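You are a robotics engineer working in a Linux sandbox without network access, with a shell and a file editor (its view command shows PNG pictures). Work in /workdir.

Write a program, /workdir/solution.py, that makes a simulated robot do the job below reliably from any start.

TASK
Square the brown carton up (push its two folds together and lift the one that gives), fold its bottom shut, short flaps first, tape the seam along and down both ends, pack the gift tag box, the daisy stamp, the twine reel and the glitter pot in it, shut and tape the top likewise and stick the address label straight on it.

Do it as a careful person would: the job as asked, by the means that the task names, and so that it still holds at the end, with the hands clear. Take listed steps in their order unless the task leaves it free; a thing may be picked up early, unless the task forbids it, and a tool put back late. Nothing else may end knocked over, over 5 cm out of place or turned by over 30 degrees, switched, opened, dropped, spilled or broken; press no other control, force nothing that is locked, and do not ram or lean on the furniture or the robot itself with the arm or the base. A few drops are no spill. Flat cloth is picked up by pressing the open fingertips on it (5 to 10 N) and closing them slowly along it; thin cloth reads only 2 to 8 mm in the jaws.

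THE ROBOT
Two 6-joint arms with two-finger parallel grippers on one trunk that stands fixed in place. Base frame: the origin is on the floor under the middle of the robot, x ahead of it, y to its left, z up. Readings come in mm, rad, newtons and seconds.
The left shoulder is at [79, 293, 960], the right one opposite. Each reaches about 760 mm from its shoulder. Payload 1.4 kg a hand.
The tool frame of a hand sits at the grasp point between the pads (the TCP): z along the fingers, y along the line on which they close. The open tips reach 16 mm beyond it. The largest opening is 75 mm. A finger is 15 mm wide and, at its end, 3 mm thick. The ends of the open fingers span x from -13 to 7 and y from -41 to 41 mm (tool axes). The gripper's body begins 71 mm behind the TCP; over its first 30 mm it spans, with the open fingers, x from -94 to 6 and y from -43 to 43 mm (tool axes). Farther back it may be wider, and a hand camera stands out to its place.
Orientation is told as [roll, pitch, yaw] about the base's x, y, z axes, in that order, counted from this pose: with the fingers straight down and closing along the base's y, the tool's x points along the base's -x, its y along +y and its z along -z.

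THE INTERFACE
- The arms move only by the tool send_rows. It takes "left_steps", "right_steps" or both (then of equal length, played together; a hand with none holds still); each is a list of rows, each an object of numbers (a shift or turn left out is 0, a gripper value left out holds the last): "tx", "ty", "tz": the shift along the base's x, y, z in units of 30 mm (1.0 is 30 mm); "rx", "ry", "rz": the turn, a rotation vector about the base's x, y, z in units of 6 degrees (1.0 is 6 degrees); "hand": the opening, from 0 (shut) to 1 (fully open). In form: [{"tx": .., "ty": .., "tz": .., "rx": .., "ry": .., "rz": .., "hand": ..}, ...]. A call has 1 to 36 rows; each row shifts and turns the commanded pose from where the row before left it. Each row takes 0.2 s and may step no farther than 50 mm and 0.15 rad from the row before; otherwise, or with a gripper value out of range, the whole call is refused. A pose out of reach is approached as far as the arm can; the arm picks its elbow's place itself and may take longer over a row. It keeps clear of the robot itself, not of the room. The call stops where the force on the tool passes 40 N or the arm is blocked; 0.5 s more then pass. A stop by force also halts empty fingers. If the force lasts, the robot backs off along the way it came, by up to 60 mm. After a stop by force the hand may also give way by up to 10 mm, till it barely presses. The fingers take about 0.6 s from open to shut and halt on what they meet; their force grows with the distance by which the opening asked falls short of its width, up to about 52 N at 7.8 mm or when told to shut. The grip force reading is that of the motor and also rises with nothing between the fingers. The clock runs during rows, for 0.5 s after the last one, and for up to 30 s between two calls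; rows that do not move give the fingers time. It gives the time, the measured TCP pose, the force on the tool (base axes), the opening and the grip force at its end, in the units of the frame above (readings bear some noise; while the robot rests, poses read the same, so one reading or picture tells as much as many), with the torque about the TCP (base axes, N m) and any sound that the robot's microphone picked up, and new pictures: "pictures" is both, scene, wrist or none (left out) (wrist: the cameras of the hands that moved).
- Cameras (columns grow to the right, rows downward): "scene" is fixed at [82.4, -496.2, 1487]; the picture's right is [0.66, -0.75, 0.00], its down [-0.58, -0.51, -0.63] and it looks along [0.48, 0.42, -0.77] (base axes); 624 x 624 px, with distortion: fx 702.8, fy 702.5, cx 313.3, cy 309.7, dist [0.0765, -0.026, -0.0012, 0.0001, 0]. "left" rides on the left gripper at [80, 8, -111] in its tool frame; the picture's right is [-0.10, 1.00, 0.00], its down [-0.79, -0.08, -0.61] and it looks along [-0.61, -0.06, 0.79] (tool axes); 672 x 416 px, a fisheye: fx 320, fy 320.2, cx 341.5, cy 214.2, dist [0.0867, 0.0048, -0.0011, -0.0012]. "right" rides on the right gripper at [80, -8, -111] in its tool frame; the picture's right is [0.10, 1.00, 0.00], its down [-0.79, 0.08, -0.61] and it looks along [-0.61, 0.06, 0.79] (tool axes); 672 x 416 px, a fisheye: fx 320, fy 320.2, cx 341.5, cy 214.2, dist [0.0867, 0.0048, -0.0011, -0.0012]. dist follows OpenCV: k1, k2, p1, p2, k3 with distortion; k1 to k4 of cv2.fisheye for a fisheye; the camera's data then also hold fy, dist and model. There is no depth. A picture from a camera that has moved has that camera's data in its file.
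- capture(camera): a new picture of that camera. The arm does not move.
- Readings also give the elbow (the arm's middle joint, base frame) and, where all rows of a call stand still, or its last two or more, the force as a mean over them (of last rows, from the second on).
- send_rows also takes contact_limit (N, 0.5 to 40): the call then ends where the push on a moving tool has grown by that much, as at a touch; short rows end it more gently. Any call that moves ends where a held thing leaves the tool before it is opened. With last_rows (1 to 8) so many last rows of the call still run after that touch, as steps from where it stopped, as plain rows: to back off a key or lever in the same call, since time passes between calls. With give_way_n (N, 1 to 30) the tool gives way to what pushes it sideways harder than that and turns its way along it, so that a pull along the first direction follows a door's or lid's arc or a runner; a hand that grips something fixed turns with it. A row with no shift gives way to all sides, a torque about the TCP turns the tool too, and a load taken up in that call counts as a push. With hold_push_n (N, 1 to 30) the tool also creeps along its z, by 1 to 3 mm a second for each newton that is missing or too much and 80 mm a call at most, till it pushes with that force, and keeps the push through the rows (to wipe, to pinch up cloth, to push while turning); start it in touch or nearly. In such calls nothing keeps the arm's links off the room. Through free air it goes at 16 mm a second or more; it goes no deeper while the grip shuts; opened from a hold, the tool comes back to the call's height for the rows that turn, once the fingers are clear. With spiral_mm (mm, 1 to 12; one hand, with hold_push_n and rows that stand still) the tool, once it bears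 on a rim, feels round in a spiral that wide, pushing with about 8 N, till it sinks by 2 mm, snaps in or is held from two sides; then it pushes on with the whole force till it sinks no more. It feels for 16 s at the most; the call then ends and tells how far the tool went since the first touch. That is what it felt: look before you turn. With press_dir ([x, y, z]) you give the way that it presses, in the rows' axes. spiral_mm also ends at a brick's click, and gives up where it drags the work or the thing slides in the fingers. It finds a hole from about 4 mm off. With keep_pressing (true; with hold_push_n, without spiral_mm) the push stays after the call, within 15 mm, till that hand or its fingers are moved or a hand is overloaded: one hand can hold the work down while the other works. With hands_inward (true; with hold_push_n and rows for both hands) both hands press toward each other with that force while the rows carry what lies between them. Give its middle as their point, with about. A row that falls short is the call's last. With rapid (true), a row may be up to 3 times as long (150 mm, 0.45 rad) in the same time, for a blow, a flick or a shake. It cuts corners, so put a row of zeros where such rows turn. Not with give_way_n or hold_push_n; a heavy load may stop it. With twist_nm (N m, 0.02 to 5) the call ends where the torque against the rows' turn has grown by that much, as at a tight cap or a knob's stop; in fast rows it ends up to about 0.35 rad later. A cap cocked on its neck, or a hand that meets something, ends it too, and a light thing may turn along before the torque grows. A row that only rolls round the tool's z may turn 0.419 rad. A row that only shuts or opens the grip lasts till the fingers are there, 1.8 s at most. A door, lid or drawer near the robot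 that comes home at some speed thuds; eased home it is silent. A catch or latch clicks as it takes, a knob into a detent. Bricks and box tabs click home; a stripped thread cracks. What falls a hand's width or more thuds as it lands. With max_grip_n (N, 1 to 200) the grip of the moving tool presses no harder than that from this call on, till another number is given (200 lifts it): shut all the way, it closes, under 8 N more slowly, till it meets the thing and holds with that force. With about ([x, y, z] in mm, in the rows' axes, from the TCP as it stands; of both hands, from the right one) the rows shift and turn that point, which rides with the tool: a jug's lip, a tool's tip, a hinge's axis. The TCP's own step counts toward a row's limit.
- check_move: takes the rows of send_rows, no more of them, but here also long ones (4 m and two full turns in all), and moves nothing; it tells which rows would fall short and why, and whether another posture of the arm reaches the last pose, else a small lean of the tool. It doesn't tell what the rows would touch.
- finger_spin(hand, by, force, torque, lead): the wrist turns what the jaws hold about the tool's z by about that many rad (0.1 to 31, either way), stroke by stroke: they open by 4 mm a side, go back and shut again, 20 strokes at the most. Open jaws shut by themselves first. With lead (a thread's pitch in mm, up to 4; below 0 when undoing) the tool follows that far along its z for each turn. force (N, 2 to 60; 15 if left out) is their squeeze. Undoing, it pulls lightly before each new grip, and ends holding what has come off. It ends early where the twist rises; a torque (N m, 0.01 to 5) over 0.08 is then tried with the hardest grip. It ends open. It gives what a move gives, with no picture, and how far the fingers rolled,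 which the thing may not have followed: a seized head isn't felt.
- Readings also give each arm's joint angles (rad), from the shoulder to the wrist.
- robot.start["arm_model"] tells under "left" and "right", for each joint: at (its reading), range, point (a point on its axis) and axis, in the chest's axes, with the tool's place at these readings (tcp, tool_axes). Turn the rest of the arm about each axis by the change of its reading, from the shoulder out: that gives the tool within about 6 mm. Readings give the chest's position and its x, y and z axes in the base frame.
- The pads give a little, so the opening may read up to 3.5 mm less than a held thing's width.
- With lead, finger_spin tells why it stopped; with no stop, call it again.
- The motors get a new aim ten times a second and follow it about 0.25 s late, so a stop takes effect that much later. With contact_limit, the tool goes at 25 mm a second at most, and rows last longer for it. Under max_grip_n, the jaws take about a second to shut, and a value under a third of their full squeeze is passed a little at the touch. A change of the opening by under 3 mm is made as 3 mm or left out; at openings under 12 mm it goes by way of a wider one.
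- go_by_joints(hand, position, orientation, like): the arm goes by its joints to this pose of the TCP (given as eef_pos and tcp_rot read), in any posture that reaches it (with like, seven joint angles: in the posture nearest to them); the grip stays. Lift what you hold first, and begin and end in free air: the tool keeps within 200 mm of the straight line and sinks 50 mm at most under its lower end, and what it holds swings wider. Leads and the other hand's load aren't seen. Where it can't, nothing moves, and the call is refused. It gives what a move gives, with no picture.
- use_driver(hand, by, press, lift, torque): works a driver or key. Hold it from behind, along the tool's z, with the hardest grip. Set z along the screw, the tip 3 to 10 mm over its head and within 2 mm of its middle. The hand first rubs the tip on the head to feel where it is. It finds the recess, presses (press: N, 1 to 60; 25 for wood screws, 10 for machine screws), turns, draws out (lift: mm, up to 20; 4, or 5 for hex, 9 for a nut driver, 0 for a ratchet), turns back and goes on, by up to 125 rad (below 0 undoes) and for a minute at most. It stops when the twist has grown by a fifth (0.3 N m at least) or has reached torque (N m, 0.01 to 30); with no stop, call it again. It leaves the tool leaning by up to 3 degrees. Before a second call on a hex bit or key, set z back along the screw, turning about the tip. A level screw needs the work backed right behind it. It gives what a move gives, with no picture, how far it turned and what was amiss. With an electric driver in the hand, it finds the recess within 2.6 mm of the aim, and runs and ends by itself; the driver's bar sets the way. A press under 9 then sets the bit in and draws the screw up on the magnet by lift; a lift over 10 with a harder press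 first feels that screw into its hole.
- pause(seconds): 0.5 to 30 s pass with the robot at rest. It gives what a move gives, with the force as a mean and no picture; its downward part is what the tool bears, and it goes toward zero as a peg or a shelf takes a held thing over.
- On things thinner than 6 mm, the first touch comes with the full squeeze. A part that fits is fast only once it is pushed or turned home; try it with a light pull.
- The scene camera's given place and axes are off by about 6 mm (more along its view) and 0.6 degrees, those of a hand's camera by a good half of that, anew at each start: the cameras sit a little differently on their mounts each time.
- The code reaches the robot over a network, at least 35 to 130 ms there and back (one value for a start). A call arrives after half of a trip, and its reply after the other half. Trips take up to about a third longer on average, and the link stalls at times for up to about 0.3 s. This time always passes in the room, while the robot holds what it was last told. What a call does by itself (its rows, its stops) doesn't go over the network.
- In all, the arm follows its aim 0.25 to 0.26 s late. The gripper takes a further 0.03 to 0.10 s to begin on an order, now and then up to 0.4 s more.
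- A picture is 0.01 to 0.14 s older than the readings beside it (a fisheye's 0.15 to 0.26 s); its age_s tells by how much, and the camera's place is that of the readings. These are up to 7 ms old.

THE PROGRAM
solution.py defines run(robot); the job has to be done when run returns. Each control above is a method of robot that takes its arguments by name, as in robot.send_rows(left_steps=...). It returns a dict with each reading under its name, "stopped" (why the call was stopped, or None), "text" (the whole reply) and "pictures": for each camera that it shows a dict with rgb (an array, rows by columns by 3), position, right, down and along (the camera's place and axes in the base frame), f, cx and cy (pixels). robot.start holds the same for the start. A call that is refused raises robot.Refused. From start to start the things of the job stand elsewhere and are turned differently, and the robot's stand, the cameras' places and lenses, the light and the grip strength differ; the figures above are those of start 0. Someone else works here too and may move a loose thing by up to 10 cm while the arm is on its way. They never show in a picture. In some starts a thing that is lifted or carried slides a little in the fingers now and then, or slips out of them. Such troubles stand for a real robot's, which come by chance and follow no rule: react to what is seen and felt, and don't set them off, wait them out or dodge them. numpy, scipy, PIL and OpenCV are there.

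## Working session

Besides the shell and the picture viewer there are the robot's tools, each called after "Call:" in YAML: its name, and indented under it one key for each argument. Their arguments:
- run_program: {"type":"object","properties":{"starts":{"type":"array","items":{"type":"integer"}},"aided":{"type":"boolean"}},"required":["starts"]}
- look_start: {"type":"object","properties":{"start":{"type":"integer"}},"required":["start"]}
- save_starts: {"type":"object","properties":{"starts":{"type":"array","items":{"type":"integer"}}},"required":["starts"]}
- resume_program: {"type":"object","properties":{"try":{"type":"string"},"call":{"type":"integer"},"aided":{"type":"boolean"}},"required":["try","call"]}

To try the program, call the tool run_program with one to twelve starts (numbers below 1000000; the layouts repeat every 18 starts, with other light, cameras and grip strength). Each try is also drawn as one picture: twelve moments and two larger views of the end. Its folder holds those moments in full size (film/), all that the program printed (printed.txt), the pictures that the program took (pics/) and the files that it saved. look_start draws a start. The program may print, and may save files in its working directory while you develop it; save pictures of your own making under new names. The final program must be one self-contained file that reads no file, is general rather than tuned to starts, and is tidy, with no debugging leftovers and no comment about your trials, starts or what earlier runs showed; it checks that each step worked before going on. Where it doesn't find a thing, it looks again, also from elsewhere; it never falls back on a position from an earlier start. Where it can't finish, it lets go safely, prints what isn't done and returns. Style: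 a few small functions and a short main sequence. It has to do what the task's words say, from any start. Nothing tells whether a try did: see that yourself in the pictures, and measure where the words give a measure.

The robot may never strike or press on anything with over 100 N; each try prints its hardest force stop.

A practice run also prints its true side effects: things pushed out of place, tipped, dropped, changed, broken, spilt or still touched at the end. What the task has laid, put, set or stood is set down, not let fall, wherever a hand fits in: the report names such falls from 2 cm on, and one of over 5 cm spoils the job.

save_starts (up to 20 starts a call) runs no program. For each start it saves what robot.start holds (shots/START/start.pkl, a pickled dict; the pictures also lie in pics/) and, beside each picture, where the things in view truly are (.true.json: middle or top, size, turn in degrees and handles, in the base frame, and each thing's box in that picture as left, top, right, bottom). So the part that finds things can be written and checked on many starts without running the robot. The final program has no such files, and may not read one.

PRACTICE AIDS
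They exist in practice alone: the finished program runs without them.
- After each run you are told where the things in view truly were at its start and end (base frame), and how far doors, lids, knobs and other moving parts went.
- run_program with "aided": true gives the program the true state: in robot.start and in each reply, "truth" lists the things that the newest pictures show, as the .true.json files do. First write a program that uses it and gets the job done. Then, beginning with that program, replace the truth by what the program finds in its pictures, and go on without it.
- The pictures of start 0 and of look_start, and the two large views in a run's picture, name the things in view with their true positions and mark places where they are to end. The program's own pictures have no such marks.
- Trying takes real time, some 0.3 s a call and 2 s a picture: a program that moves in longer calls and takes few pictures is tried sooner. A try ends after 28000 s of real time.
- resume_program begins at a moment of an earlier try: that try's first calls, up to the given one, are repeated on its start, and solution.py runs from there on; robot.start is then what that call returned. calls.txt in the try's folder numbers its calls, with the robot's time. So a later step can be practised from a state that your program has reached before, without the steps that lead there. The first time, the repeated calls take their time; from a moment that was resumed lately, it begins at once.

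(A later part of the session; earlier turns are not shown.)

```bash
cd /workdir; cat src/c_rig.py src/d_mat.py src/e_cal.py
```

```text
# ---------------------------------------------------------------- moving

def row(A, B, opening):
    step = [*(B[:3, 3] - A[:3, 3]) / 30, *np.degrees(rotvec(B[:3, :3] @ A[:3, :3].T)) / 6, opening]
    return dict(zip(("tx", "ty", "tz", "rx", "ry", "rz", "hand"), map(float, step)))


def with_push(goal):
    return goal if isinstance(goal, tuple) else (goal, np.zeros(3))


class Rig:
    """The robot with both arms, and what it knows of the room."""

    def __init__(self, robot):
        self.robot = robot
        self.left, self.right = self.arms = Arm("left"), Arm("right")
        self.mat = self.scene_camera = self.carton = self.former = None
        self.places, self.packed, self.sounds = {}, {}, ""
        self.least, self.gains = -2.5, 1
        self.take(robot.start)

    def take(self, reply):
        self.reply = reply
        self.sounds += "".join(line for line in reply["text"].splitlines() if line.startswith("heard:"))
        for arm in self.arms:
            arm.read(reply)

    def expect(self, fact, otherwise):
        if not fact:
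            raise Trouble(otherwise)

    def adopt(self, arm, merit, mark, path):
        """The path of a plan, if it leaves room enough."""
        note("plan", arm.side, round(merit, 1), round(mark, 1))
        if mark < self.least:
            raise Trouble(f"the {arm.side} hand cannot get at its work")
        return path

    def choose(self, arm, paths, things, opening, cost=0, but=()):
        return self.adopt(arm, *best(arm, paths, self.fixtures(*things, but=but), opening, cost))

    def either(self, plans):
        """The arm that has the better plan, and its path."""
        arm = max(plans, key=lambda arm: plans[arm][0])
        return arm, self.adopt(arm, *plans[arm])

    def play(self, tracks, **options):
        """Sends poses, one a row, for one or both arms. Returns why it was stopped, if it was."""
        rows = {arm: [] for arm in tracks}
        for poses in zip(*tracks.values()):
            n = int(np.max([gap(arm.aim, T) / vec(48, 8.3) for arm, T in zip(tracks, poses)])) + 1
            for arm, T in zip(tracks, poses):
                rows[arm] += [row(between(arm.aim, T, k / n), between(arm.aim, T, (k + 1) / n), arm.opening) for k in range(n)]
                arm.aim = T
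        for first in range(0, len(rows[arm]), 36):
            self.take(self.robot.send_rows(**{arm.side + "_steps": rows[arm][first:first + 36] for arm in tracks}, **options))
            if self.reply["stopped"]:
                note("STOPPED", self.reply["stopped"])
                for arm in self.arms:
                    arm.push = np.zeros(3)
                    arm.accept()
                    arm.aim = arm.reading
                return self.reply["stopped"]
        return None

    def follow(self, paths, speed=30, **options):
        """Moves arms through true poses, each alone or with the force to push with, at speed mm a row."""
        tracks = {arm: [] for arm in paths}
        for goals in zip(*[map(with_push, path) for path in paths.values()]):
            far = np.max([(*gap(arm.goal, T), np.linalg.norm(push - arm.push)) for arm, (T, push) in zip(paths, goals)], axis=0)
            n = int(max(far[0] / speed, far[1] / min(speed / 3, 6.5), far[2] / 3)) + 1
            for arm, (T, push) in zip(paths, goals):
                start, before = arm.goal, arm.push
                tracks[arm] += [arm.command(between(start, T, k / n), before + (push - before) * k / n) for k in range(1, n + 1)]
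        return self.play(tracks, **options)

    def go(self, paths, speed=30, **options):
        """Like follow, where a stop means that something went wrong."""
        stopped = self.follow(paths, speed, **options)
        self.expect(not stopped, f"a hand was stopped: {stopped}")

    def move(self, goals, speed=30, within=None):
        """Moves hands through free air, and goes on correcting till they are within so many mm."""
        for _ in range(4):
            self.go({arm: [T] for arm, T in goals.items()}, speed)
            for arm in goals:
                arm.accept()
            if not within or all(gap(arm.goal, T)[0] < within for arm, T in goals.items()):
                break

    def work(self, paths, speed=10, within=5, most=7, helper=None):
        """Follows paths of (pose, push) against a resistance. Each push but the helper's is mended by up to so many newtons as its hand lags."""
        extras = {arm: np.zeros(3) for arm in paths}
        for goals in zip(*paths.values()):
            for attempt in range(3):
                stopped = self.follow({arm: [(T, push + extras[arm])] for arm, (T, push) in zip(paths, goals)}, speed)
                self.expect(attempt < 2 or not stopped, f"a hand was stopped at work: {stopped}")
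                lags = {arm: arm.lag() for arm in paths if arm is not helper}
                for arm, (_, more) in lags.items():
                    extras[arm] = (extras[arm] + 0.8 * more) / max(np.linalg.norm(extras[arm] + 0.8 * more) / most, 1) * (not stopped)
                if not stopped and all(np.linalg.norm(short) < within for short, _ in lags.values()):
                    break
            brief(self, *[x for arm in paths for x in (arm.side[0], arm.lag()[0], arm.push)])

    def other(self, arm):
        return self.arms[arm is self.left]

    def fixtures(self, *things, but=()):
        """The blocks of the room, with these further ones."""
        return [part for name, T in self.places.items() if name not in but for part in blocks_of(name, T)] + list(things)

    def around(self, arm, *things):
        """All that an arm has to keep clear of on its way: the room, the carton, the other arm and these blocks."""
        return self.fixtures(*arm_blocks(self.other(arm)), *(self.carton.blocks() if self.carton else ()), *things)

    def travel(self, arm, goal, things=(), speed=40, within=None):
        """Takes a hand to a pose by a clear way."""
        q, path = arm.joints(arm.goal)[0], []
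        for via in route(arm, goal, self.around(arm, *things)):
            count = int(np.abs(via - q).max() / 0.04) + 1
            poses = arm.frames(q + (via - q) * np.linspace(0, 1, count + 1)[1:, None])[-1]
            for T, following in zip(poses, [*poses[1:], None]):
                far = following is None or gap(path[-1] if path else arm.goal, following) / vec(speed, 6.5)
                if np.max(far) >= 1:
                    path.append(T)
            q, path = via, path + path[-1:]
        self.go({arm: path}, speed)
        arm.accept()
        if within and gap(arm.goal, goal)[0] > within:
            self.move({arm: goal}, within=within)

    def grip(self, openings, rows=3, **options):
        for arm, opening in openings.items():
            arm.opening = opening
        self.play({arm: [arm.aim] * rows for arm in openings}, **options)

    def wait(self, seconds):
        self.take(self.robot.pause(seconds=seconds))

    def park(self, *arms):
        self.move({arm: pose((270, -arm.sign * 300, 1010), turn(Y, -15) @ DOWN) for arm in arms}, speed=45)

    def rest(self, *arms):
        """Takes hands out of the way: to a clear place on their own side, where they hide the least from the scene camera."""
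        outs = np.arange(125, -21, -5)
        watched = apply(self.mat, [*itertools.product(range(-230, 91, 80), range(-380, 381, 40), (0, 170))])
        for arm in arms:
            poses = pose(arm.base, turn(Z, -arm.sign * outs)) @ pose((220, 0, 70), turn(Y, -20) @ DOWN)
            rooms = room_left(arm, arm.joints(poses)[0], self.around(arm))
            hides = vec(*[hidden(self.scene_camera[:3, 3], watched, arm_blocks(arm, T, 1)).mean() for T in poses])
            goal = poses[np.argmax(np.minimum(rooms, 30) - 30 * ndimage.maximum_filter1d(hides, 3) - np.abs(outs - 65 - 25 * arm.sign) / 50)]
            if not within(arm.goal, goal, 30, 10):
                self.travel(arm, goal)

    def look(self, arm=None):
        """A picture of the scene camera or of a hand's camera, with the arms marked in it."""
        if arm is None:
            view = View(self.robot.capture(camera="scene")["pictures"]["scene"], self.scene_camera, self.gains)
        else:
            self.wait(0.5)
            view = View(self.robot.capture(camera=arm.side)["pictures"][arm.side], gains=arm.gains)
            view.T = arm.camera(view, arm.reading)
        for each in self.arms:
            centres, radii = balls(each, each.joints(each.now())[0], each.width / 75)
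            apart = np.linalg.norm(centres - view.T[:3, 3], axis=1) > 3 * radii + 45
            view.cover(centres[apart], radii[apart] + (1 if each is arm else 5))
        return view


class Rehearsal(Rig):
    """A copy of the rig that only imagines its moves, and keeps the worst mark of its plans."""

    def __init__(self, rig, least):
        vars(self).update(copy.deepcopy({**vars(rig), "robot": None, "reply": None}), least=least, worst=99)

    def adopt(self, arm, merit, mark, path):
        self.worst = min(self.worst, mark)
        return super().adopt(arm, merit, mark, path)

    def follow(self, paths, *_, **__):
        for arm, path in paths.items():
            arm.goal = with_push(path[-1])[0]

    def move(self, goals, *_, **__):
        self.follow({arm: [T] for arm, T in goals.items()})

    def travel(self, arm, goal, things=(), **_):
        route(arm, goal, self.around(arm, *things))
        arm.goal = goal

    def skip(self, *_, **__):
        pass

    work = follow
    play = wait = expect = skip


def rehearsed(rig, options, step, enough=1.5):
    """The first of the options with which a step goes well in thought, or else the one with which it goes best."""
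    least, chosen = rig.least + 1, None
    for option in options:
        trial = Rehearsal(rig, least)
        try:
            step(trial, option)
        except Trouble:
            continue
        least, chosen = trial.worst, option
        if least > enough:
            break
    if chosen is None:
        raise Trouble("there is no place where the hands can do the work")
    note("rehearsed", step.__name__, [k for k, option in enumerate(options) if option is chosen], round(least, 1))
    return chosen


# ---------------------------------------------------------------- the cutting mat as a measuring target

MAT = vec(200, 230)
GRID = 20.0
MAT_COLOUR = vec(83, 130, 108)


def hsv(rgb):
    """Hue in degrees, saturation and value from 0 to 1."""
    return cv2.split(cv2.cvtColor(cv2.GaussianBlur(rgb, (3, 3), 0).astype(np.float32) / 255, cv2.COLOR_RGB2HSV))


def green(view):
    h, s, v = hsv(view.rgb)
    return ((h > 115) & (h < 178) & (s > 0.17) & (v > 0.08)).astype(np.float32)


def balance(views):
    """The gains for red, green and blue that give the mat its usual colour in a camera's pictures."""
    return MAT_COLOUR / np.median(np.concatenate([view.rgb[green(view) > 0] for view in views] + [[MAT_COLOUR]]), axis=0)


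def grid_marks(view, mat, reach):
    """Where the mat's lines show: points on them, their normals, and the pixels at which they were found."""
    nx, ny = np.round(MAT / GRID - 1, 1)
    xs, ys = GRID * np.arange(-nx, nx + 0.1), GRID * np.arange(-ny, ny + 0.1)
    points = [(x, y + GRID / 2, 0) for x in xs for y in ys[:-1]]
    normals = [X] * len(points)
    points += [(x + GRID / 2, y, 0) for x in xs[:-1] for y in ys]
    normals += [Y] * (len(points) - len(normals))
    points, normals = np.array(points), np.array(normals)
    across = np.arange(-reach - 3, reach + 3.01, 0.5)
    along = np.cross(Z, normals)[:, None, None] * np.linspace(-6, 6, 9)[:, None]
    patch = apply(mat, points[:, None, None] + normals[:, None, None] * across[:, None, None] + along)
    clear = view.sample(green(view), patch).mean((1, 2)) > 0.97
    light = np.log(view.sample(view.rgb.astype(np.float32).sum(2), patch).mean(2) + 1)
    light = cv2.GaussianBlur(light, (0, 0), 1.2, sigmaY=0.01)
    ridge = light[:, 6:-6] - (light[:, :-12] + light[:, 12:]) / 2
    top = np.clip(ridge.argmax(1), 1, ridge.shape[1] - 2)
    a, b, c = (ridge[np.arange(len(top)), top + k] for k in (-1, 0, 1))
    offset = across[6:-6][top] + 0.25 * (a - c) / np.minimum(a - 2 * b + c, -1e-6)
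    found, beside = (view.project(apply(mat, points + normals * (offset[:, None] + k))) for k in (0, GRID))
    good = clear & (b > 0.02) & (b >= a) & (b >= c) & (np.linalg.norm(found - beside, axis=1) > 7)
    return apply(mat, points[good]), normals[good] @ mat[:3, :3].T, found[good]


def line_errors(view, T, points, normals, pixels):
    """Pixel distances of found marks from the lines on which they belong."""
    at = view.project(points, T)
    tangent = unit(view.project(points + np.cross(Z, normals), T) - at + 1e-9)
    return (pixels - at)[:, 0] * tangent[:, 1] - (pixels - at)[:, 1] * tangent[:, 0]


def lock_on_grid(view, mat, reaches=(7, 4, 3)):
    """Moves the view's camera till the grid fits. Returns the marks that fit."""
    for reach in reaches:
        marks = grid_marks(view, mat, reach)
        if len(marks[0]) < 25:
            return None

        def errors(six):
            return np.r_[line_errors(view, view.T @ nudge(six), *marks), six[:3] / 40, six[3:] * 10]

        fit = least_squares(errors, np.zeros(6), loss="cauchy", f_scale=reach / 6, x_scale=[1, 1, 1, 0.003, 0.003, 0.003])
        view.T = view.T @ nudge(fit.x)
    good = np.abs(fit.fun[:-6]) < 1.0
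    return [part[good] for part in marks] if good.sum() >= 25 and good.mean() > 0.7 else None


def find_mat(view):
    """The mat's pose, with x pointing away from the robot. Corrects the view's camera by the grid."""
    xs, ys = np.arange(0, 1100, 2.0), np.arange(-700, 800, 2.0)
    seen = view.rectify(green(view), pose((0, 0, TABLE)), xs, ys) > 0.5
    seen = cv2.morphologyEx(seen.astype(np.uint8), cv2.MORPH_OPEN, np.ones((3, 3)))
    rows, cols = np.nonzero(seen)
    if len(rows) < 3000:
        return None
    points = np.column_stack([xs[cols], ys[rows]])[::3]
    best = 0, None
    for degrees in np.arange(-70, 70, 0.5):
        R = turn(Z, degrees)[:2, :2]
        score, middle = 0, []
        for values, half in zip((points @ R).T, MAT.astype(int)):
            counts = np.bincount((values + 1500).astype(int), minlength=3000).astype(float)
            rise = np.convolve(counts, np.r_[np.ones(6), -2 * np.ones(6)], "same")
            fall = np.convolve(counts, np.r_[-2 * np.ones(6), np.ones(6)], "same")
            both = rise[:-2 * half] + fall[2 * half:] + 0.1 * (counts.cumsum()[2 * half:] - counts.cumsum()[:-2 * half])
            score += both.max()
            middle.append(both.argmax() + half - 1500)
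        if score > best[0]:
            best = score, flat_pose(*R @ middle, degrees)
    mat = best[1]
    if not lock_on_grid(view, mat):
        return None
    slip = view.told @ inv(view.T)
    yaw = flat_pose(0, 0, heading(slip), 0)
    moved = np.mean([apply(slip, p) - apply(yaw, p) for p in (mat[:3, 3], view.T[:3, 3])], axis=0)
    back = pose(moved * (1, 1, 0), yaw[:3, :3])
    view.T = back @ view.T
    return back @ mat


def tan(view):
    h, s, v = hsv(view.rgb)
    return ((h > 15) & (h < 55) & (s > 0.2) & (v > 0.15)).astype(np.float32)


def mat_map(view, mat):
    """The table seen from above, 2 mm a pixel: 1 on the bare mat, -1 off it, 0 where unknown."""
    span = np.arange(-500, 500, 2.0)
    chart = view.rectify(green(view) - tan(view), mat, span, span)
    chart[np.abs(span) > MAT[1]] = -1
    chart[:, np.abs(span) > MAT[0]] = -1
    return chart


def catch_grid(view, mat, doubt):
    """Tries tilts, turns and heights of the camera till the mat's lines fall on one lattice, and shifts that onto the grid."""
    light = np.log(view.rgb.astype(np.float32).sum(2) + 1)
    ridge = cv2.GaussianBlur(light, (0, 0), 0.8) - cv2.GaussianBlur(light, (0, 0), 2.5)
    T = inv(mat) @ view.T
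    rows, cols = np.nonzero((ridge > 0.012) & (cv2.erode(green(view), np.ones((11, 11))) > 0))
    if len(rows) < 300:
        return False
    rays = view.rays(np.column_stack([cols, rows])) @ mat[:3, :3]
    rays = rays[-rays[:, 2] > T[2, 3] / 520]
    rays = rays[::len(rays) // 700 + 1].astype(np.float32)
    tilts, best = np.arange(-doubt, doubt + 0.1), (-1,)
    trials = [(turn(Z, yaw), T[2, 3] + lift) for yaw in tilts[::2] for lift in range(-21, 22, 7)]
    spread = np.float32([R[:2, :2] * height * 2 * np.pi / GRID for R, height in trials])
    for R in (turn(X, a) @ turn(Y, b) for a in tilts for b in tilts):
        d = rays @ R.T.astype(np.float32)
        phase = spread @ (d[:, :2] / -d[:, 2:]).T
        waves = np.cos(phase).sum(2) + 1j * np.sin(phase).sum(2)
        k = np.abs(waves).sum(1).argmax()
        if np.abs(waves[k]).sum() > best[0]:
            best = np.abs(waves[k]).sum(), trials[k][0] @ R, trials[k][1], np.angle(waves[k])
    _, R, height, phase = best
    place = T[:2, 3] + wrap(MAT - phase * GRID / (2 * np.pi) - T[:2, 3], GRID)
    view.T = mat @ pose((*place, height), R @ T[:3, :3])
    return True


def choose_cell(view, mat, chart):
    """Shifts the camera by whole cells to where the mat's outline fits the chart."""
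    kind = (green(view) - tan(view))[2::4, 2::4]
    rows, cols = np.nonzero(kind)
    hits = apply(inv(mat), view.at_height(np.column_stack([cols, rows]) * 4 + 2, TABLE))[:, :2]
    shifts = [GRID * vec(i, j) for i in range(-2, 3) for j in range(-2, 3)]
    scores = [ndimage.map_coordinates(chart, ((hits + shift + 500) / 2).T[::-1], order=0) @ kind[rows, cols] for shift in shifts]
    view.T = pose(mat[:3, :2] @ shifts[np.argmax(scores)]) @ view.T


def lock_hand_view(view, mat, chart):
    """Finds a hand camera's true pose from the mat. Returns the marks that fit, or None."""
    if not catch_grid(view, mat, 8):
        return None
    choose_cell(view, mat, chart)
    marks = lock_on_grid(view, mat, (5, 3, 3))
    return marks if marks and len(marks[0]) > 60 and line_errors(view, view.T, *marks).std() < 0.33 else None


def survey_poses(rig, arm, mount):
    """Hand poses of varied posture from which the camera sees the bare part of the mat."""
    poses = []
    for tilt, swing, roll, height in ((5, 0, 0, 270), (10, 25, 55, 250), (25, -10, 85, 300), (0, -25, 30, 230),
                                      (30, 0, -10, 330), (5, -25, -55, 250), (20, 15, -85, 290), (0, 25, -30, 230)):
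        options = []
        for more in range(0, 50, 5):
            for spot in ((60, 0), (60, 100), (60, -100), (0, 0), (0, 130), (0, -130), (-80, 130), (-80, -130)):
                target = apply(rig.mat, (*spot, 0))
                R = turn(Z, arm.bearing(target)) @ turn(Y, -tilt - more) @ turn(X, swing) @ turn(Z, roll) @ DOWN
                look = R @ mount[:3, :3] @ unit(vec(0, -0.3, 1))
                T = pose(target + look * height / max(-look[2], 0.5) * -1 - R @ mount[:3, 3], R)
                if arm.margin(T) > 0.12 and T[2, 3] > TABLE + 110 and apply(inv(rig.mat), T[:3, 3])[0] < 60 and T[0, 3] > 220:
                    options.append((more + np.hypot(spot[0] - 60, spot[1]) / 8, T))
        if options:
            poses.append(min(options, key=lambda option: option[0])[1])
    return poses


def fit_arm(arm, shots, mat, chart):
    """Fits the arm's errors to its pictures of the mat. Returns how many of them agree with the fit."""
    shots = [(view, reading) for view, reading in shots if lock_hand_view(view, mat, chart)]

    def misses(x):
        offs = [inv(view.T) @ arm.camera(view, reading, x * SPREAD) for view, reading in shots]
        return np.reshape([np.r_[T[:3, 3] / 0.6, rotvec(T[:3, :3]) / 0.002] for T in offs], (-1, 6))

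    x = np.zeros(len(SPREAD))
    for loss in ("soft_l1", "linear"):
        x = least_squares(lambda x: np.r_[misses(x).ravel(), x], x, loss=loss, max_nfev=25).x
        note(np.linalg.norm(misses(x), axis=1))
        shots = [shot for shot, miss in zip(shots, misses(x)) if np.linalg.norm(miss) < 7]
    arm.errors = x * SPREAD
    return len(shots)


def calibrate(rig):
    """Measures the scene camera and both arms against the mat."""
    rig.park(*rig.arms)
    rig.gains = 1
    scene = rig.look()
    rig.gains = balance([scene])
    scene.tint(rig.gains)
    rig.mat = find_mat(scene)
    rig.expect(rig.mat is not None, "the cutting mat was not found")
    rig.scene_camera = scene.T
    chart = mat_map(scene, rig.mat)
    for arm in rig.arms:
        arm.gains = 1
        mount = inv(arm.reading) @ rig.look(arm).told
        shots = []
        for T in survey_poses(rig, arm, mount):
            rig.move({arm: T}, speed=45)
            shots.append((rig.look(arm), arm.reading))
        arm.gains = balance([view for view, _ in shots])
        for view, _ in shots:
            view.tint(arm.gains)
        agree = fit_arm(arm, shots, rig.mat, chart)
        note(arm.side, len(shots), agree, np.degrees(arm.errors[:6]), arm.errors[6:9], arm.errors[12:15])
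        rig.expect(agree >= 4, f"the {arm.side} arm could not be measured against the mat")
        rig.park(arm)
```

```bash
cd /workdir; cat src/e_find.py src/f_a_model.py src/f_b_see.py
```

```text
# ---------------------------------------------------------------- finding things by their colours and shapes

def box(x0, x1, y0, y1):
    return vec([x0, y0], [x1, y0], [x1, y1], [x0, y1])


def disc(radius, at=(0, 0)):
    return at + radius * turn(Z, np.arange(0, 360, 10))[:, :2, 0]


def coloured(view, hues=(0, 360), saturations=(0, 1), values=(0, 1), gaps=1):
    """The pixels of a colour, with gaps of so many pixels closed."""
    h, s, v = hsv(view.rgb)
    mask = ((h - hues[0]) % 360 <= hues[1] - hues[0]) & (s >= saturations[0]) & (s <= saturations[1]) & (v >= values[0]) & (v <= values[1])
    return cv2.morphologyEx(np.uint8(mask), cv2.MORPH_CLOSE, cv2.getStructuringElement(cv2.MORPH_ELLIPSE, (int(gaps) | 1,) * 2)) > 0


def darker(view, reach):
    """The pixels that are much darker than most within so many pixels."""
    light = view.rgb.max(2)
    return light < 0.75 * cv2.medianBlur(light, 2 * int(reach / 2) + 3)


def layers_of(name, view, scale):
    """A thing as layers from the bottom up, each (the pixels of its colour if it has one, bottom, top, outline). Scale is in pixels a mm."""
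    if name == "gun":
        blue, orange = coloured(view, (195, 290), (0.1, 1), (0.12, 1)), coloured(view, (12, 45), (0.55, 1), (0.25, 1))
        return [(blue, 14, 14, box(-153, -20, -28, -4)), (orange, -24, 24, disc(54, (37, 12))), (blue, 27, 27, disc(37, (37, 12)))]
    if name == "feeder":
        return [(coloured(view, saturations=(0, 0.5), values=(0, 0.4)), -70, -5, box(-30, 82, -55, 55)), *layers_of("label", view, scale)]
    if name == "label":
        return [(coloured(view, saturations=(0, 0.2), values=(0.55, 1), gaps=12 * scale), 0, 0, box(-57, 57, -38, 38))]
    if name == "tray":
        return [(tan(view) + green(view) == 0, 6, 6, box(-90, 90, -90, 90))]
    if name == "gift tag box":
        return [(coloured(view, (165, 200), (0.22, 1), (0.12, 1), 16 * scale), 0, 28, box(-35, 35, -22.5, 22.5))]
    if name == "daisy stamp":
        return [(coloured(view, (15, 55), (0.2, 0.7), (0.36, 1)), 4, 25, box(-25, 25, -18, 18)), (coloured(view, (-60, 90), values=(0, 0.38)), 25, 25, disc(12))]
    if name == "twine reel":
        return [(coloured(view, (-25, 14), (0.45, 1), (0.1, 1)), 2, 32, disc(18.5)), (None, 33, 34, disc(22)), (darker(view, 20 * scale), 34, 34, disc(4.8))]
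    return [(coloured(view, (30, 60), (0.62, 1), (0.2, 1)), 0, 23, disc(19)), (coloured(view, (0, 360), (0, 0.25), (0, 0.4), 9 * scale), 23, 34, disc(20))]


def stamps_of(parts, size, rim):
    """Patterns for layers, each given as polygons and hiding those after it: positive inside it, negative on a rim around it."""
    ring, drawn, stamps = cv2.getStructuringElement(cv2.MORPH_ELLIPSE, (2 * rim + 1,) * 2), np.zeros((size, size), np.uint8), []
    for polygons in parts:
        above = drawn.copy()
        for polygon in polygons:
            cv2.fillPoly(drawn, [np.int32(16 * polygon)], 1, shift=4)
        shape = np.float32(drawn - above)
        inner, outer = shape - 0.7 * cv2.erode(shape, ring), cv2.dilate(shape, ring) - shape
        stamps.append((inner / (inner.sum() + 1) - outer / (outer.sum() + 1)) * np.sqrt(inner.sum()))
    return stamps


def match(view, name, guess, reach, angles, step, rim=8):
    """The pose near a guess in which a thing fits a picture best, and how well it fits where it is not hidden: 1 is perfect."""
    eye = apply(inv(guess), view.T[:3, 3])
    layers = layers_of(name, view, view.focal[0] / np.linalg.norm(eye))[::-1]
    level = layers[0][2]
    slices = [[eye[:2] + (outline @ turn(Z, angle)[:2, :2].T - eye[:2]) * ((eye[2] - level) / (eye[2] - np.linspace(bottom, top, 12)))[:, None, None]
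               for _, bottom, top, outline in layers] for angle in angles]
    size = int((max(np.abs(part).max() for parts in slices for part in parts) + rim) / step) + 1
    span = step * np.arange(-size - int(reach / step), size + int(reach / step) + 1)
    telling = [k for k, layer in enumerate(layers) if layer[0] is not None]
    charts = np.array([view.rectify((2 * layers[k][0].astype(np.float32) - 1) * view.clear, guess @ pose(level * Z), span, span) for k in telling])
    stamps = np.array([stamps_of([part / step + size for part in parts], 2 * size + 1, int(rim / step)) for parts in slices])[:, telling]
    scores = np.array([sum(cv2.matchTemplate(*pair, cv2.TM_CCORR) for pair in zip(charts, each)) / np.abs(each).sum() for each in stamps])
    scores -= np.abs(angles)[:, None, None] / 3000
    top = np.unravel_index(scores.argmax(), scores.shape)
    nearby = tuple(slice(max(i - 3, 0), i + 4) for i in top)
    k, row, column = np.array(ndimage.center_of_mass(np.maximum(scores[nearby] - scores[top] + 0.02, 0))) + [part.start for part in nearby]
    products = stamps[top[0]] * charts[:, top[1]:top[1] + 2 * size + 1, top[2]:top[2] + 2 * size + 1]
    shown = np.abs(products[-1]).sum() >= 0.25 * np.abs(stamps[top[0], -1]).sum()
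    place = guess @ flat_pose(span[size] + step * column, span[size] + step * row, np.interp(k, range(len(angles)), angles), 0)
    return place, shown * products.sum() / max(np.abs(products).sum(), 0.6 * np.abs(stamps[top[0]]).sum())


def spot(view, name, guess, reach=150):
    """Searches a picture for a thing, first widely and then finely. If it fits badly, the picture is tried lighter and darker."""
    widest, fits = {"twine reel": 0, "glitter pot": 0, "gift tag box": 90, "daisy stamp": 90}.get(name, 40), []
    for gain in (1, 1.55, 0.75):
        shown = copy.copy(view)
        shown.tint(gain)
        place, _ = match(shown, name, guess, reach, np.arange(-widest, widest + 1, 5), 2)
        fits.append(match(shown, "label" if name == "feeder" else name, place, 8, np.arange(-6, 7) if widest else [0], 0.8))
        if fits[-1][1] > 0.62:
            break
    return max(fits, key=lambda fit: fit[1])


def find_leaflet(view, mat):
    """The frame of the leaning leaflet, at its lower edge."""
    xs, ys = np.arange(90, 300, 2.0), np.arange(-120, 160, 5.0)
    white = view.rectify(coloured(view, saturations=(0, 0.22), values=(0.4, 1)).astype(np.float32), mat, xs, ys)
    edge = xs[np.argmax(cv2.blur(white, (5, 1)) > 0.7, axis=1)] - 3
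    slope, place = stats.siegelslopes(edge, ys)
    return mat @ flat_pose(place, 0, -np.degrees(np.arctan(slope)), 0) @ pose(-10 * X, turn(Y, 42))


def find(rig, name, arm=None, reach=150):
    """Looks for a thing near where it was thought to be, with the scene camera or a hand's. Tells whether it was seen."""
    if rig.robot is None:
        return True
    view = rig.look(arm)
    place, score = spot(view, name, rig.places[name], reach)
    noted(rig, name, view, place, score)
    seen = score > (0.38 if within(place, rig.places[name], 22, 10) else 0.48)
    if seen:
        rig.places[name] = place
    return seen


def reach_for(rig, arm, name, way_to, opening):
    """Brings the open hand over a thing, looks from there and follows it if it has been moved. Returns the way down to it."""
    rig.grip({arm: opening})
    for _ in range(4):
        place = rig.places[name]
        way = way_to(place)
        rig.travel(arm, way[0], within=2)
        rig.expect(find(rig, name, arm, 110) or find(rig, name), f"the {name} is not to be seen")
        if within(place, rig.places[name], 10, 8):
            return rig.places[name] @ inv(place) @ way
    raise Trouble(f"the {name} does not stay in one place")


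def set_free(rig, arm, opening):
    """Opens the hand on a thing that it has set down, notes its place and draws back."""
    name, place = arm.load, arm.goal @ inv(arm.grip)
    arm.unload()
    rig.go({arm: [arm.goal]})
    rig.grip({arm: opening}, max_grip_n=200)
    rig.move({arm: pose(50 * Z) @ arm.goal}, speed=15, within=6)
    rig.places[name] = flat_pose(*place[:2, 3], heading(place), TABLE + (29 if name == "gun" else 2))


def put_back(rig, arm):
    """Sets the thing in a hand down where it was taken."""
    rig.travel(arm, pose(30 * Z) @ arm.taken_at, speed=25)
    rig.move({arm: arm.taken_at}, speed=6)
    set_free(rig, arm, min(arm.width / 75 + 0.35, 1))


# ---------------------------------------------------------------- the carton

HALF = vec(78.5, 108.5, 51)
BOARD, FLAP, SLOT, TOP = 3.5, 76.0, 6.0, 53.0
FLAT, OPENED = -86.5, -48.5
UNSQUARED = (FLAT, -77, -67, -57.5, OPENED, -40)
PANELS = list(itertools.product(("short", "long"), (1, -1)))


class Carton:
    """The opened carton. Its frame sits in the middle: x across the seam, y along it, z to the end that is worked on."""

    def __init__(self, T, shear=0.0, folds=None):
        self.T, self.shear = T, shear
        self.folds = folds or {(kind, side, end): 0.0 for kind, side in PANELS for end in (1, -1)}

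    def moved(self, T=None, shear=None):
        return Carton(self.T if T is None else T, self.shear if shear is None else shear, dict(self.folds))

    def stands(self):
        return abs(self.T[2, 2]) > 0.5

    def wall(self, kind, side):
        """A wall's frame: x along it, y out of its outer face, z to the end that is worked on."""
        slant = turn(Z, self.shear)
        if kind == "short":
            return self.T @ pose(side * (HALF[1] - BOARD / 2) * Y, slant @ turn(Z, 90 - 90 * side))
        return self.T @ pose(slant @ X * side * (HALF[0] - BOARD / 2), turn(Z, -90 * side))

    def flap(self, kind, side, angle=None, end=1):
        """A flap's frame: x along its crease, y out of its outer face, z to its free edge."""
        crease = pose((HALF[2] - 4 * (kind == "short")) * Z, turn(X, self.folds[kind, side, end] if angle is None else angle))
        return self.wall(kind, side) @ pose(R=turn(Y, 90 - 90 * end)) @ crease

    def blocks(self, but=()):
        parts = []
        for kind, side in PANELS:
            wall = vec(HALF[0], BOARD / 2, HALF[2] - 4) if kind == "short" else vec(HALF[1], BOARD / 2, HALF[2])
            parts.append(block(self.wall(kind, side), -wall, wall))
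            parts += [block(self.flap(kind, side, end=end), (SLOT - wall[0], -BOARD / 2, 0), (wall[0] - SLOT, BOARD / 2, FLAP))
                      for end in (1, -1) if (kind, side, end) not in but]
        return parts


def lying(front, shear):
    """The carton on its side, given the place of the wall that lies on the mat."""
    return Carton(front @ pose(BOARD / 2 * Z, turn(Y, -90)) @ pose(turn(Z, shear) @ X * (HALF[0] - BOARD / 2)), shear)


def underside(carton):
    """The place of the wall on which a lying carton rests."""
    return carton.T @ inv(lying(np.eye(4), carton.shear).T)


# ---------------------------------------------------------------- seeing the carton

def hidden(eye, points, blocks):
    """Whether the line from the eye to each point passes through a block."""
    found = np.zeros(len(points), bool)
    for T, half in blocks:
        start = apply(T, eye)
        ends = (np.stack([-half, half])[:, None] - start) / (apply(T, points) - start + 1e-9)
        found |= ends.min(0).max(1) < np.minimum(ends.max(0).min(1), 1)
    return found


def outline(view, blocks):
    """Points on the visible rims of blocks: each one's block, its place in that block, the way out of it, and whether only the room lies beyond."""
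    eye, marks = view.T[:3, 3], []
    for k, (T, half) in enumerate(blocks):
        for axis, signs in itertools.product(np.nonzero(half > 10)[0], ((1, 1), (1, -1), (-1, 1), (-1, -1))):
            corner = np.insert(signs, axis, 0)
            if (corner * apply(T, eye) > half).sum() == 1:
                for local in corner * half + np.arange(4 - half[axis], half[axis] - 3, 7)[:, None] * np.eye(3)[axis]:
                    out = unit(np.cross(T[axis, :3], apply(inv(T), local) - eye))
                    marks.append((k, local, out * np.sign(out @ (corner @ T[:3, :3]))))
    owners, places, outs = map(np.array, zip(*marks))
    points = on_blocks(blocks, owners, places)
    seen = ~hidden(eye, points + 0.3 * outs + 3 * unit(eye - points), blocks)
    return owners[seen], places[seen], outs[seen], ~hidden(eye, 2 * (points + 2.5 * outs) - eye, blocks)[seen]


def on_blocks(blocks, owners, places):
    frames = inv(np.array([T for T, _ in blocks], float))[owners]
    return np.einsum("nij,nj->ni", frames[:, :3, :3], places) + frames[:, :3, 3]


def varied(carton, x):
    """The carton shifted by x[0:2], turned by x[2], sheared by x[3] and with its upper flaps bent by x[4:8]."""
    middle = carton.T[:3, 3]
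    slant = (turn(Z, carton.shear + x[3]) - turn(Z, carton.shear)) @ X * (HALF[0] - BOARD / 2)
    other = carton.moved(pose(middle + (*x[:2], 0), turn(Z, x[2])) @ pose(-middle) @ carton.T @ pose(slant), carton.shear + x[3])
    for (kind, side), more in zip(PANELS, x[4:]):
        other.folds[kind, side, 1] += more
    return other


def search_carton(view, carton, reach, turns, shear):
    """The carton with this shear, at that place nearby where its outline lies on edges and parts brown from the rest best."""
    kind = cv2.blur((2 * tan(view) - 1) * view.clear, (3, 3))
    tones = tones_of(view)
    edges = cv2.blur(np.minimum(np.linalg.norm(cv2.morphologyEx(tones, cv2.MORPH_GRADIENT, np.ones((3, 3))), axis=2) / 0.3, 1), (5, 5)) * view.clear
    shifts = vec(*itertools.product(np.arange(-reach, reach + 1, 6), np.arange(-reach, reach + 1, 6), [0]))
    options = []
    for turned in turns:
        blocks = varied(carton, (0, 0, turned, shear - carton.shear)).blocks()
        owners, places, outs, outer = outline(view, blocks)
        points, outs = on_blocks(blocks, owners, places)[outer][::2] + shifts[:, None], outs[outer][::2]
        scores = (view.sample(kind, points - 5 * outs) - view.sample(kind, points + 5 * outs) + EDGE_W * view.sample(edges, points)).mean(1)
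        scores -= np.linalg.norm(shifts, axis=1) / 1000 + abs(turned) / 300
        options.append((scores.max(), (*shifts[scores.argmax(), :2], turned, shear - carton.shear)))
    return varied(carton, max(options)[1])
EDGE_W = 1


def find_edges(view, tones, carton, reach):
    """For the points of the outline that no arm hides: their blocks, places, ways out, the strongest edge near each, its weight, and which are outer ones."""
    blocks = carton.blocks()
    owners, places, outs, outer = outline(view, blocks)
    points, across = on_blocks(blocks, owners, places), np.arange(-reach - 1.5, reach + 1.6, 0.5)
    along = unit(np.cross(outs, points - view.T[:3, 3]))[:, None, None] * vec(-3, -1, 1, 3)[:, None]
    patch = points[:, None, None] + outs[:, None, None] * across[:, None, None] + along
    colours = view.sample(tones, patch).mean(2)
    steps = np.linalg.norm(colours[:, 6:] - colours[:, :-6], axis=2)
    top = (steps * (1 - 0.5 * (across[3:-3] / reach) ** 2)).argmax(1)
    weights = np.clip(steps[np.arange(len(top)), top] / 0.3, 0, 1) * (top > 0) * (top < steps.shape[1] - 1)
    seen = view.sample(view.clear, patch).min((1, 2)) > 0.5
    return [part[seen] for part in (owners, places, outs, points + across[3:-3][top, None] * outs, weights, outer)]


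def tones_of(view):
    """Brightness and two colour differences, in which an edge counts the same in light and in shade."""
    r, g, b = np.log(cv2.split(cv2.GaussianBlur(view.rgb.astype(np.float32), (0, 0), 0.7) + 12))
    return np.dstack([0.2 * (r + g + b), r - g, (r + g) / 2 - b])


def fit_carton(view, carton):
    """Fits the carton to the edges in a picture. Returns it, and how much of its outline was found and how much was missed."""
    x, tones = np.zeros(8), tones_of(view)
    spread = vec(20, 20, 10, 4 if carton.stands() else 0.3, *[6 if carton.folds[kind, side, 1] < 70 else 0.01 for kind, side in PANELS])
    for reach in (9, 7, 5, 3, 3):
        owners, places, outs, found, weights, outer = find_edges(view, tones, varied(carton, x), reach)

        def misses(x):
            return np.r_[weights * (0.6 + 0.4 * outer) * ((on_blocks(varied(carton, x).blocks(), owners, places) - found) * outs).sum(1), 2 * x / spread]

        fit = least_squares(misses, x, lambda x: np.column_stack([misses(x + 0.2 * e) for e in np.eye(8)]) / 0.2 - misses(x)[:, None] / 0.2,
                            loss="soft_l1", f_scale=0.7, x_scale=spread, max_nfev=6)
        x = fit.x
    good = (np.abs(fit.fun[:-8]) < 1.5 * weights) & (weights > 0.25)
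    return varied(carton, x), good[outer].sum(), (~good)[outer].sum()


def flap_angle(view, carton, kind, side):
    """The angle of an upper flap at which the carton's edges show best."""
    tones, options = tones_of(view), []
    for angle in range(-12, 136 if kind == "short" else int(carton.folds[kind, side, 1]) + 3, 3):
        trial = carton.moved()
        trial.folds[kind, side, 1] = angle
        options.append(((find_edges(view, tones, trial, 2.5)[4] - 0.3).sum() - abs(angle - carton.folds[kind, side, 1]) / 15, angle))
    return max(options)[1]


def sight_carton(view, carton, shears=None):
    """The carton as a picture shows it, sought first where it was and then all around. None, if it does not show well."""
    fits = []
    for reach, turns in ((18, (-6, 0, 6)), (114, range(-36, 37, 6))):
        fits += [fit_carton(view, search_carton(view, carton, reach, turns, shear)) for shear in shears or [carton.shear]]
        fitted, found, missed = max(fits, key=lambda fit: fit[1] - fit[2] - abs(fit[0].shear - carton.shear))
        note("  fit", reach, [(round(f[0].shear), *f[1:]) for f in fits])
        if found > 50 + 4 * missed:
            break
    return carton.moved(fitted.T, fitted.shear) if found > 45 + 1.4 * missed else None


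def locate(rig, flaps=(), shears=None):
    """Measures where the carton is, and how these flaps stand. If an arm is in the way, the free hands go aside first.
    A carton that was to be turned over may also lie as it did before."""
    if rig.robot is None:
        return
    for aside in (False, True):
        rig.rest(*[arm for arm in rig.arms if aside and arm.taken_at is None])
        view = rig.look()
        seen = sight_carton(view, rig.carton, shears)
        if seen and (aside or view.sample(view.clear, apply(seen.T, HALF * vec(*itertools.product((-1, 0, 1), repeat=3)))[None]).mean() > 0.6 + 0.2 * bool(flaps)):
            break
    seen = seen or rig.former and sight_carton(view, rig.former, UNSQUARED if rig.former.shear < -20 else None)
    rig.expect(seen, "the carton is not to be seen as it should stand")
    rig.former = None
    for kind, side in flaps:
        seen.folds[kind, side, 1] = flap_angle(view, seen, kind, side)
    located(rig, view, seen)
    vars(rig.carton).update(vars(seen))


def glance(rig):
    """Measures the carton without moving an arm, if enough of it shows."""
    view = rig.robot and rig.look()
    seen = view and sight_carton(view, rig.carton)
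    if seen:
        located(rig, view, seen)
        vars(rig.carton).update(vars(seen))


def approach(rig, plans, within_mm=2):
    """Takes hands to the first poses of their plans, and makes sure that the carton has not been moved meanwhile."""
    for arm, plan in plans.items():
        rig.travel(arm, plan[0], within=within_mm)
    seen = rig.robot and sight_carton(rig.look(), rig.carton)
    note("approach", seen and gap(seen.T, rig.carton.T))
    rig.expect(not seen or within(seen.T, rig.carton.T, 12, 6), "the carton was moved")
```

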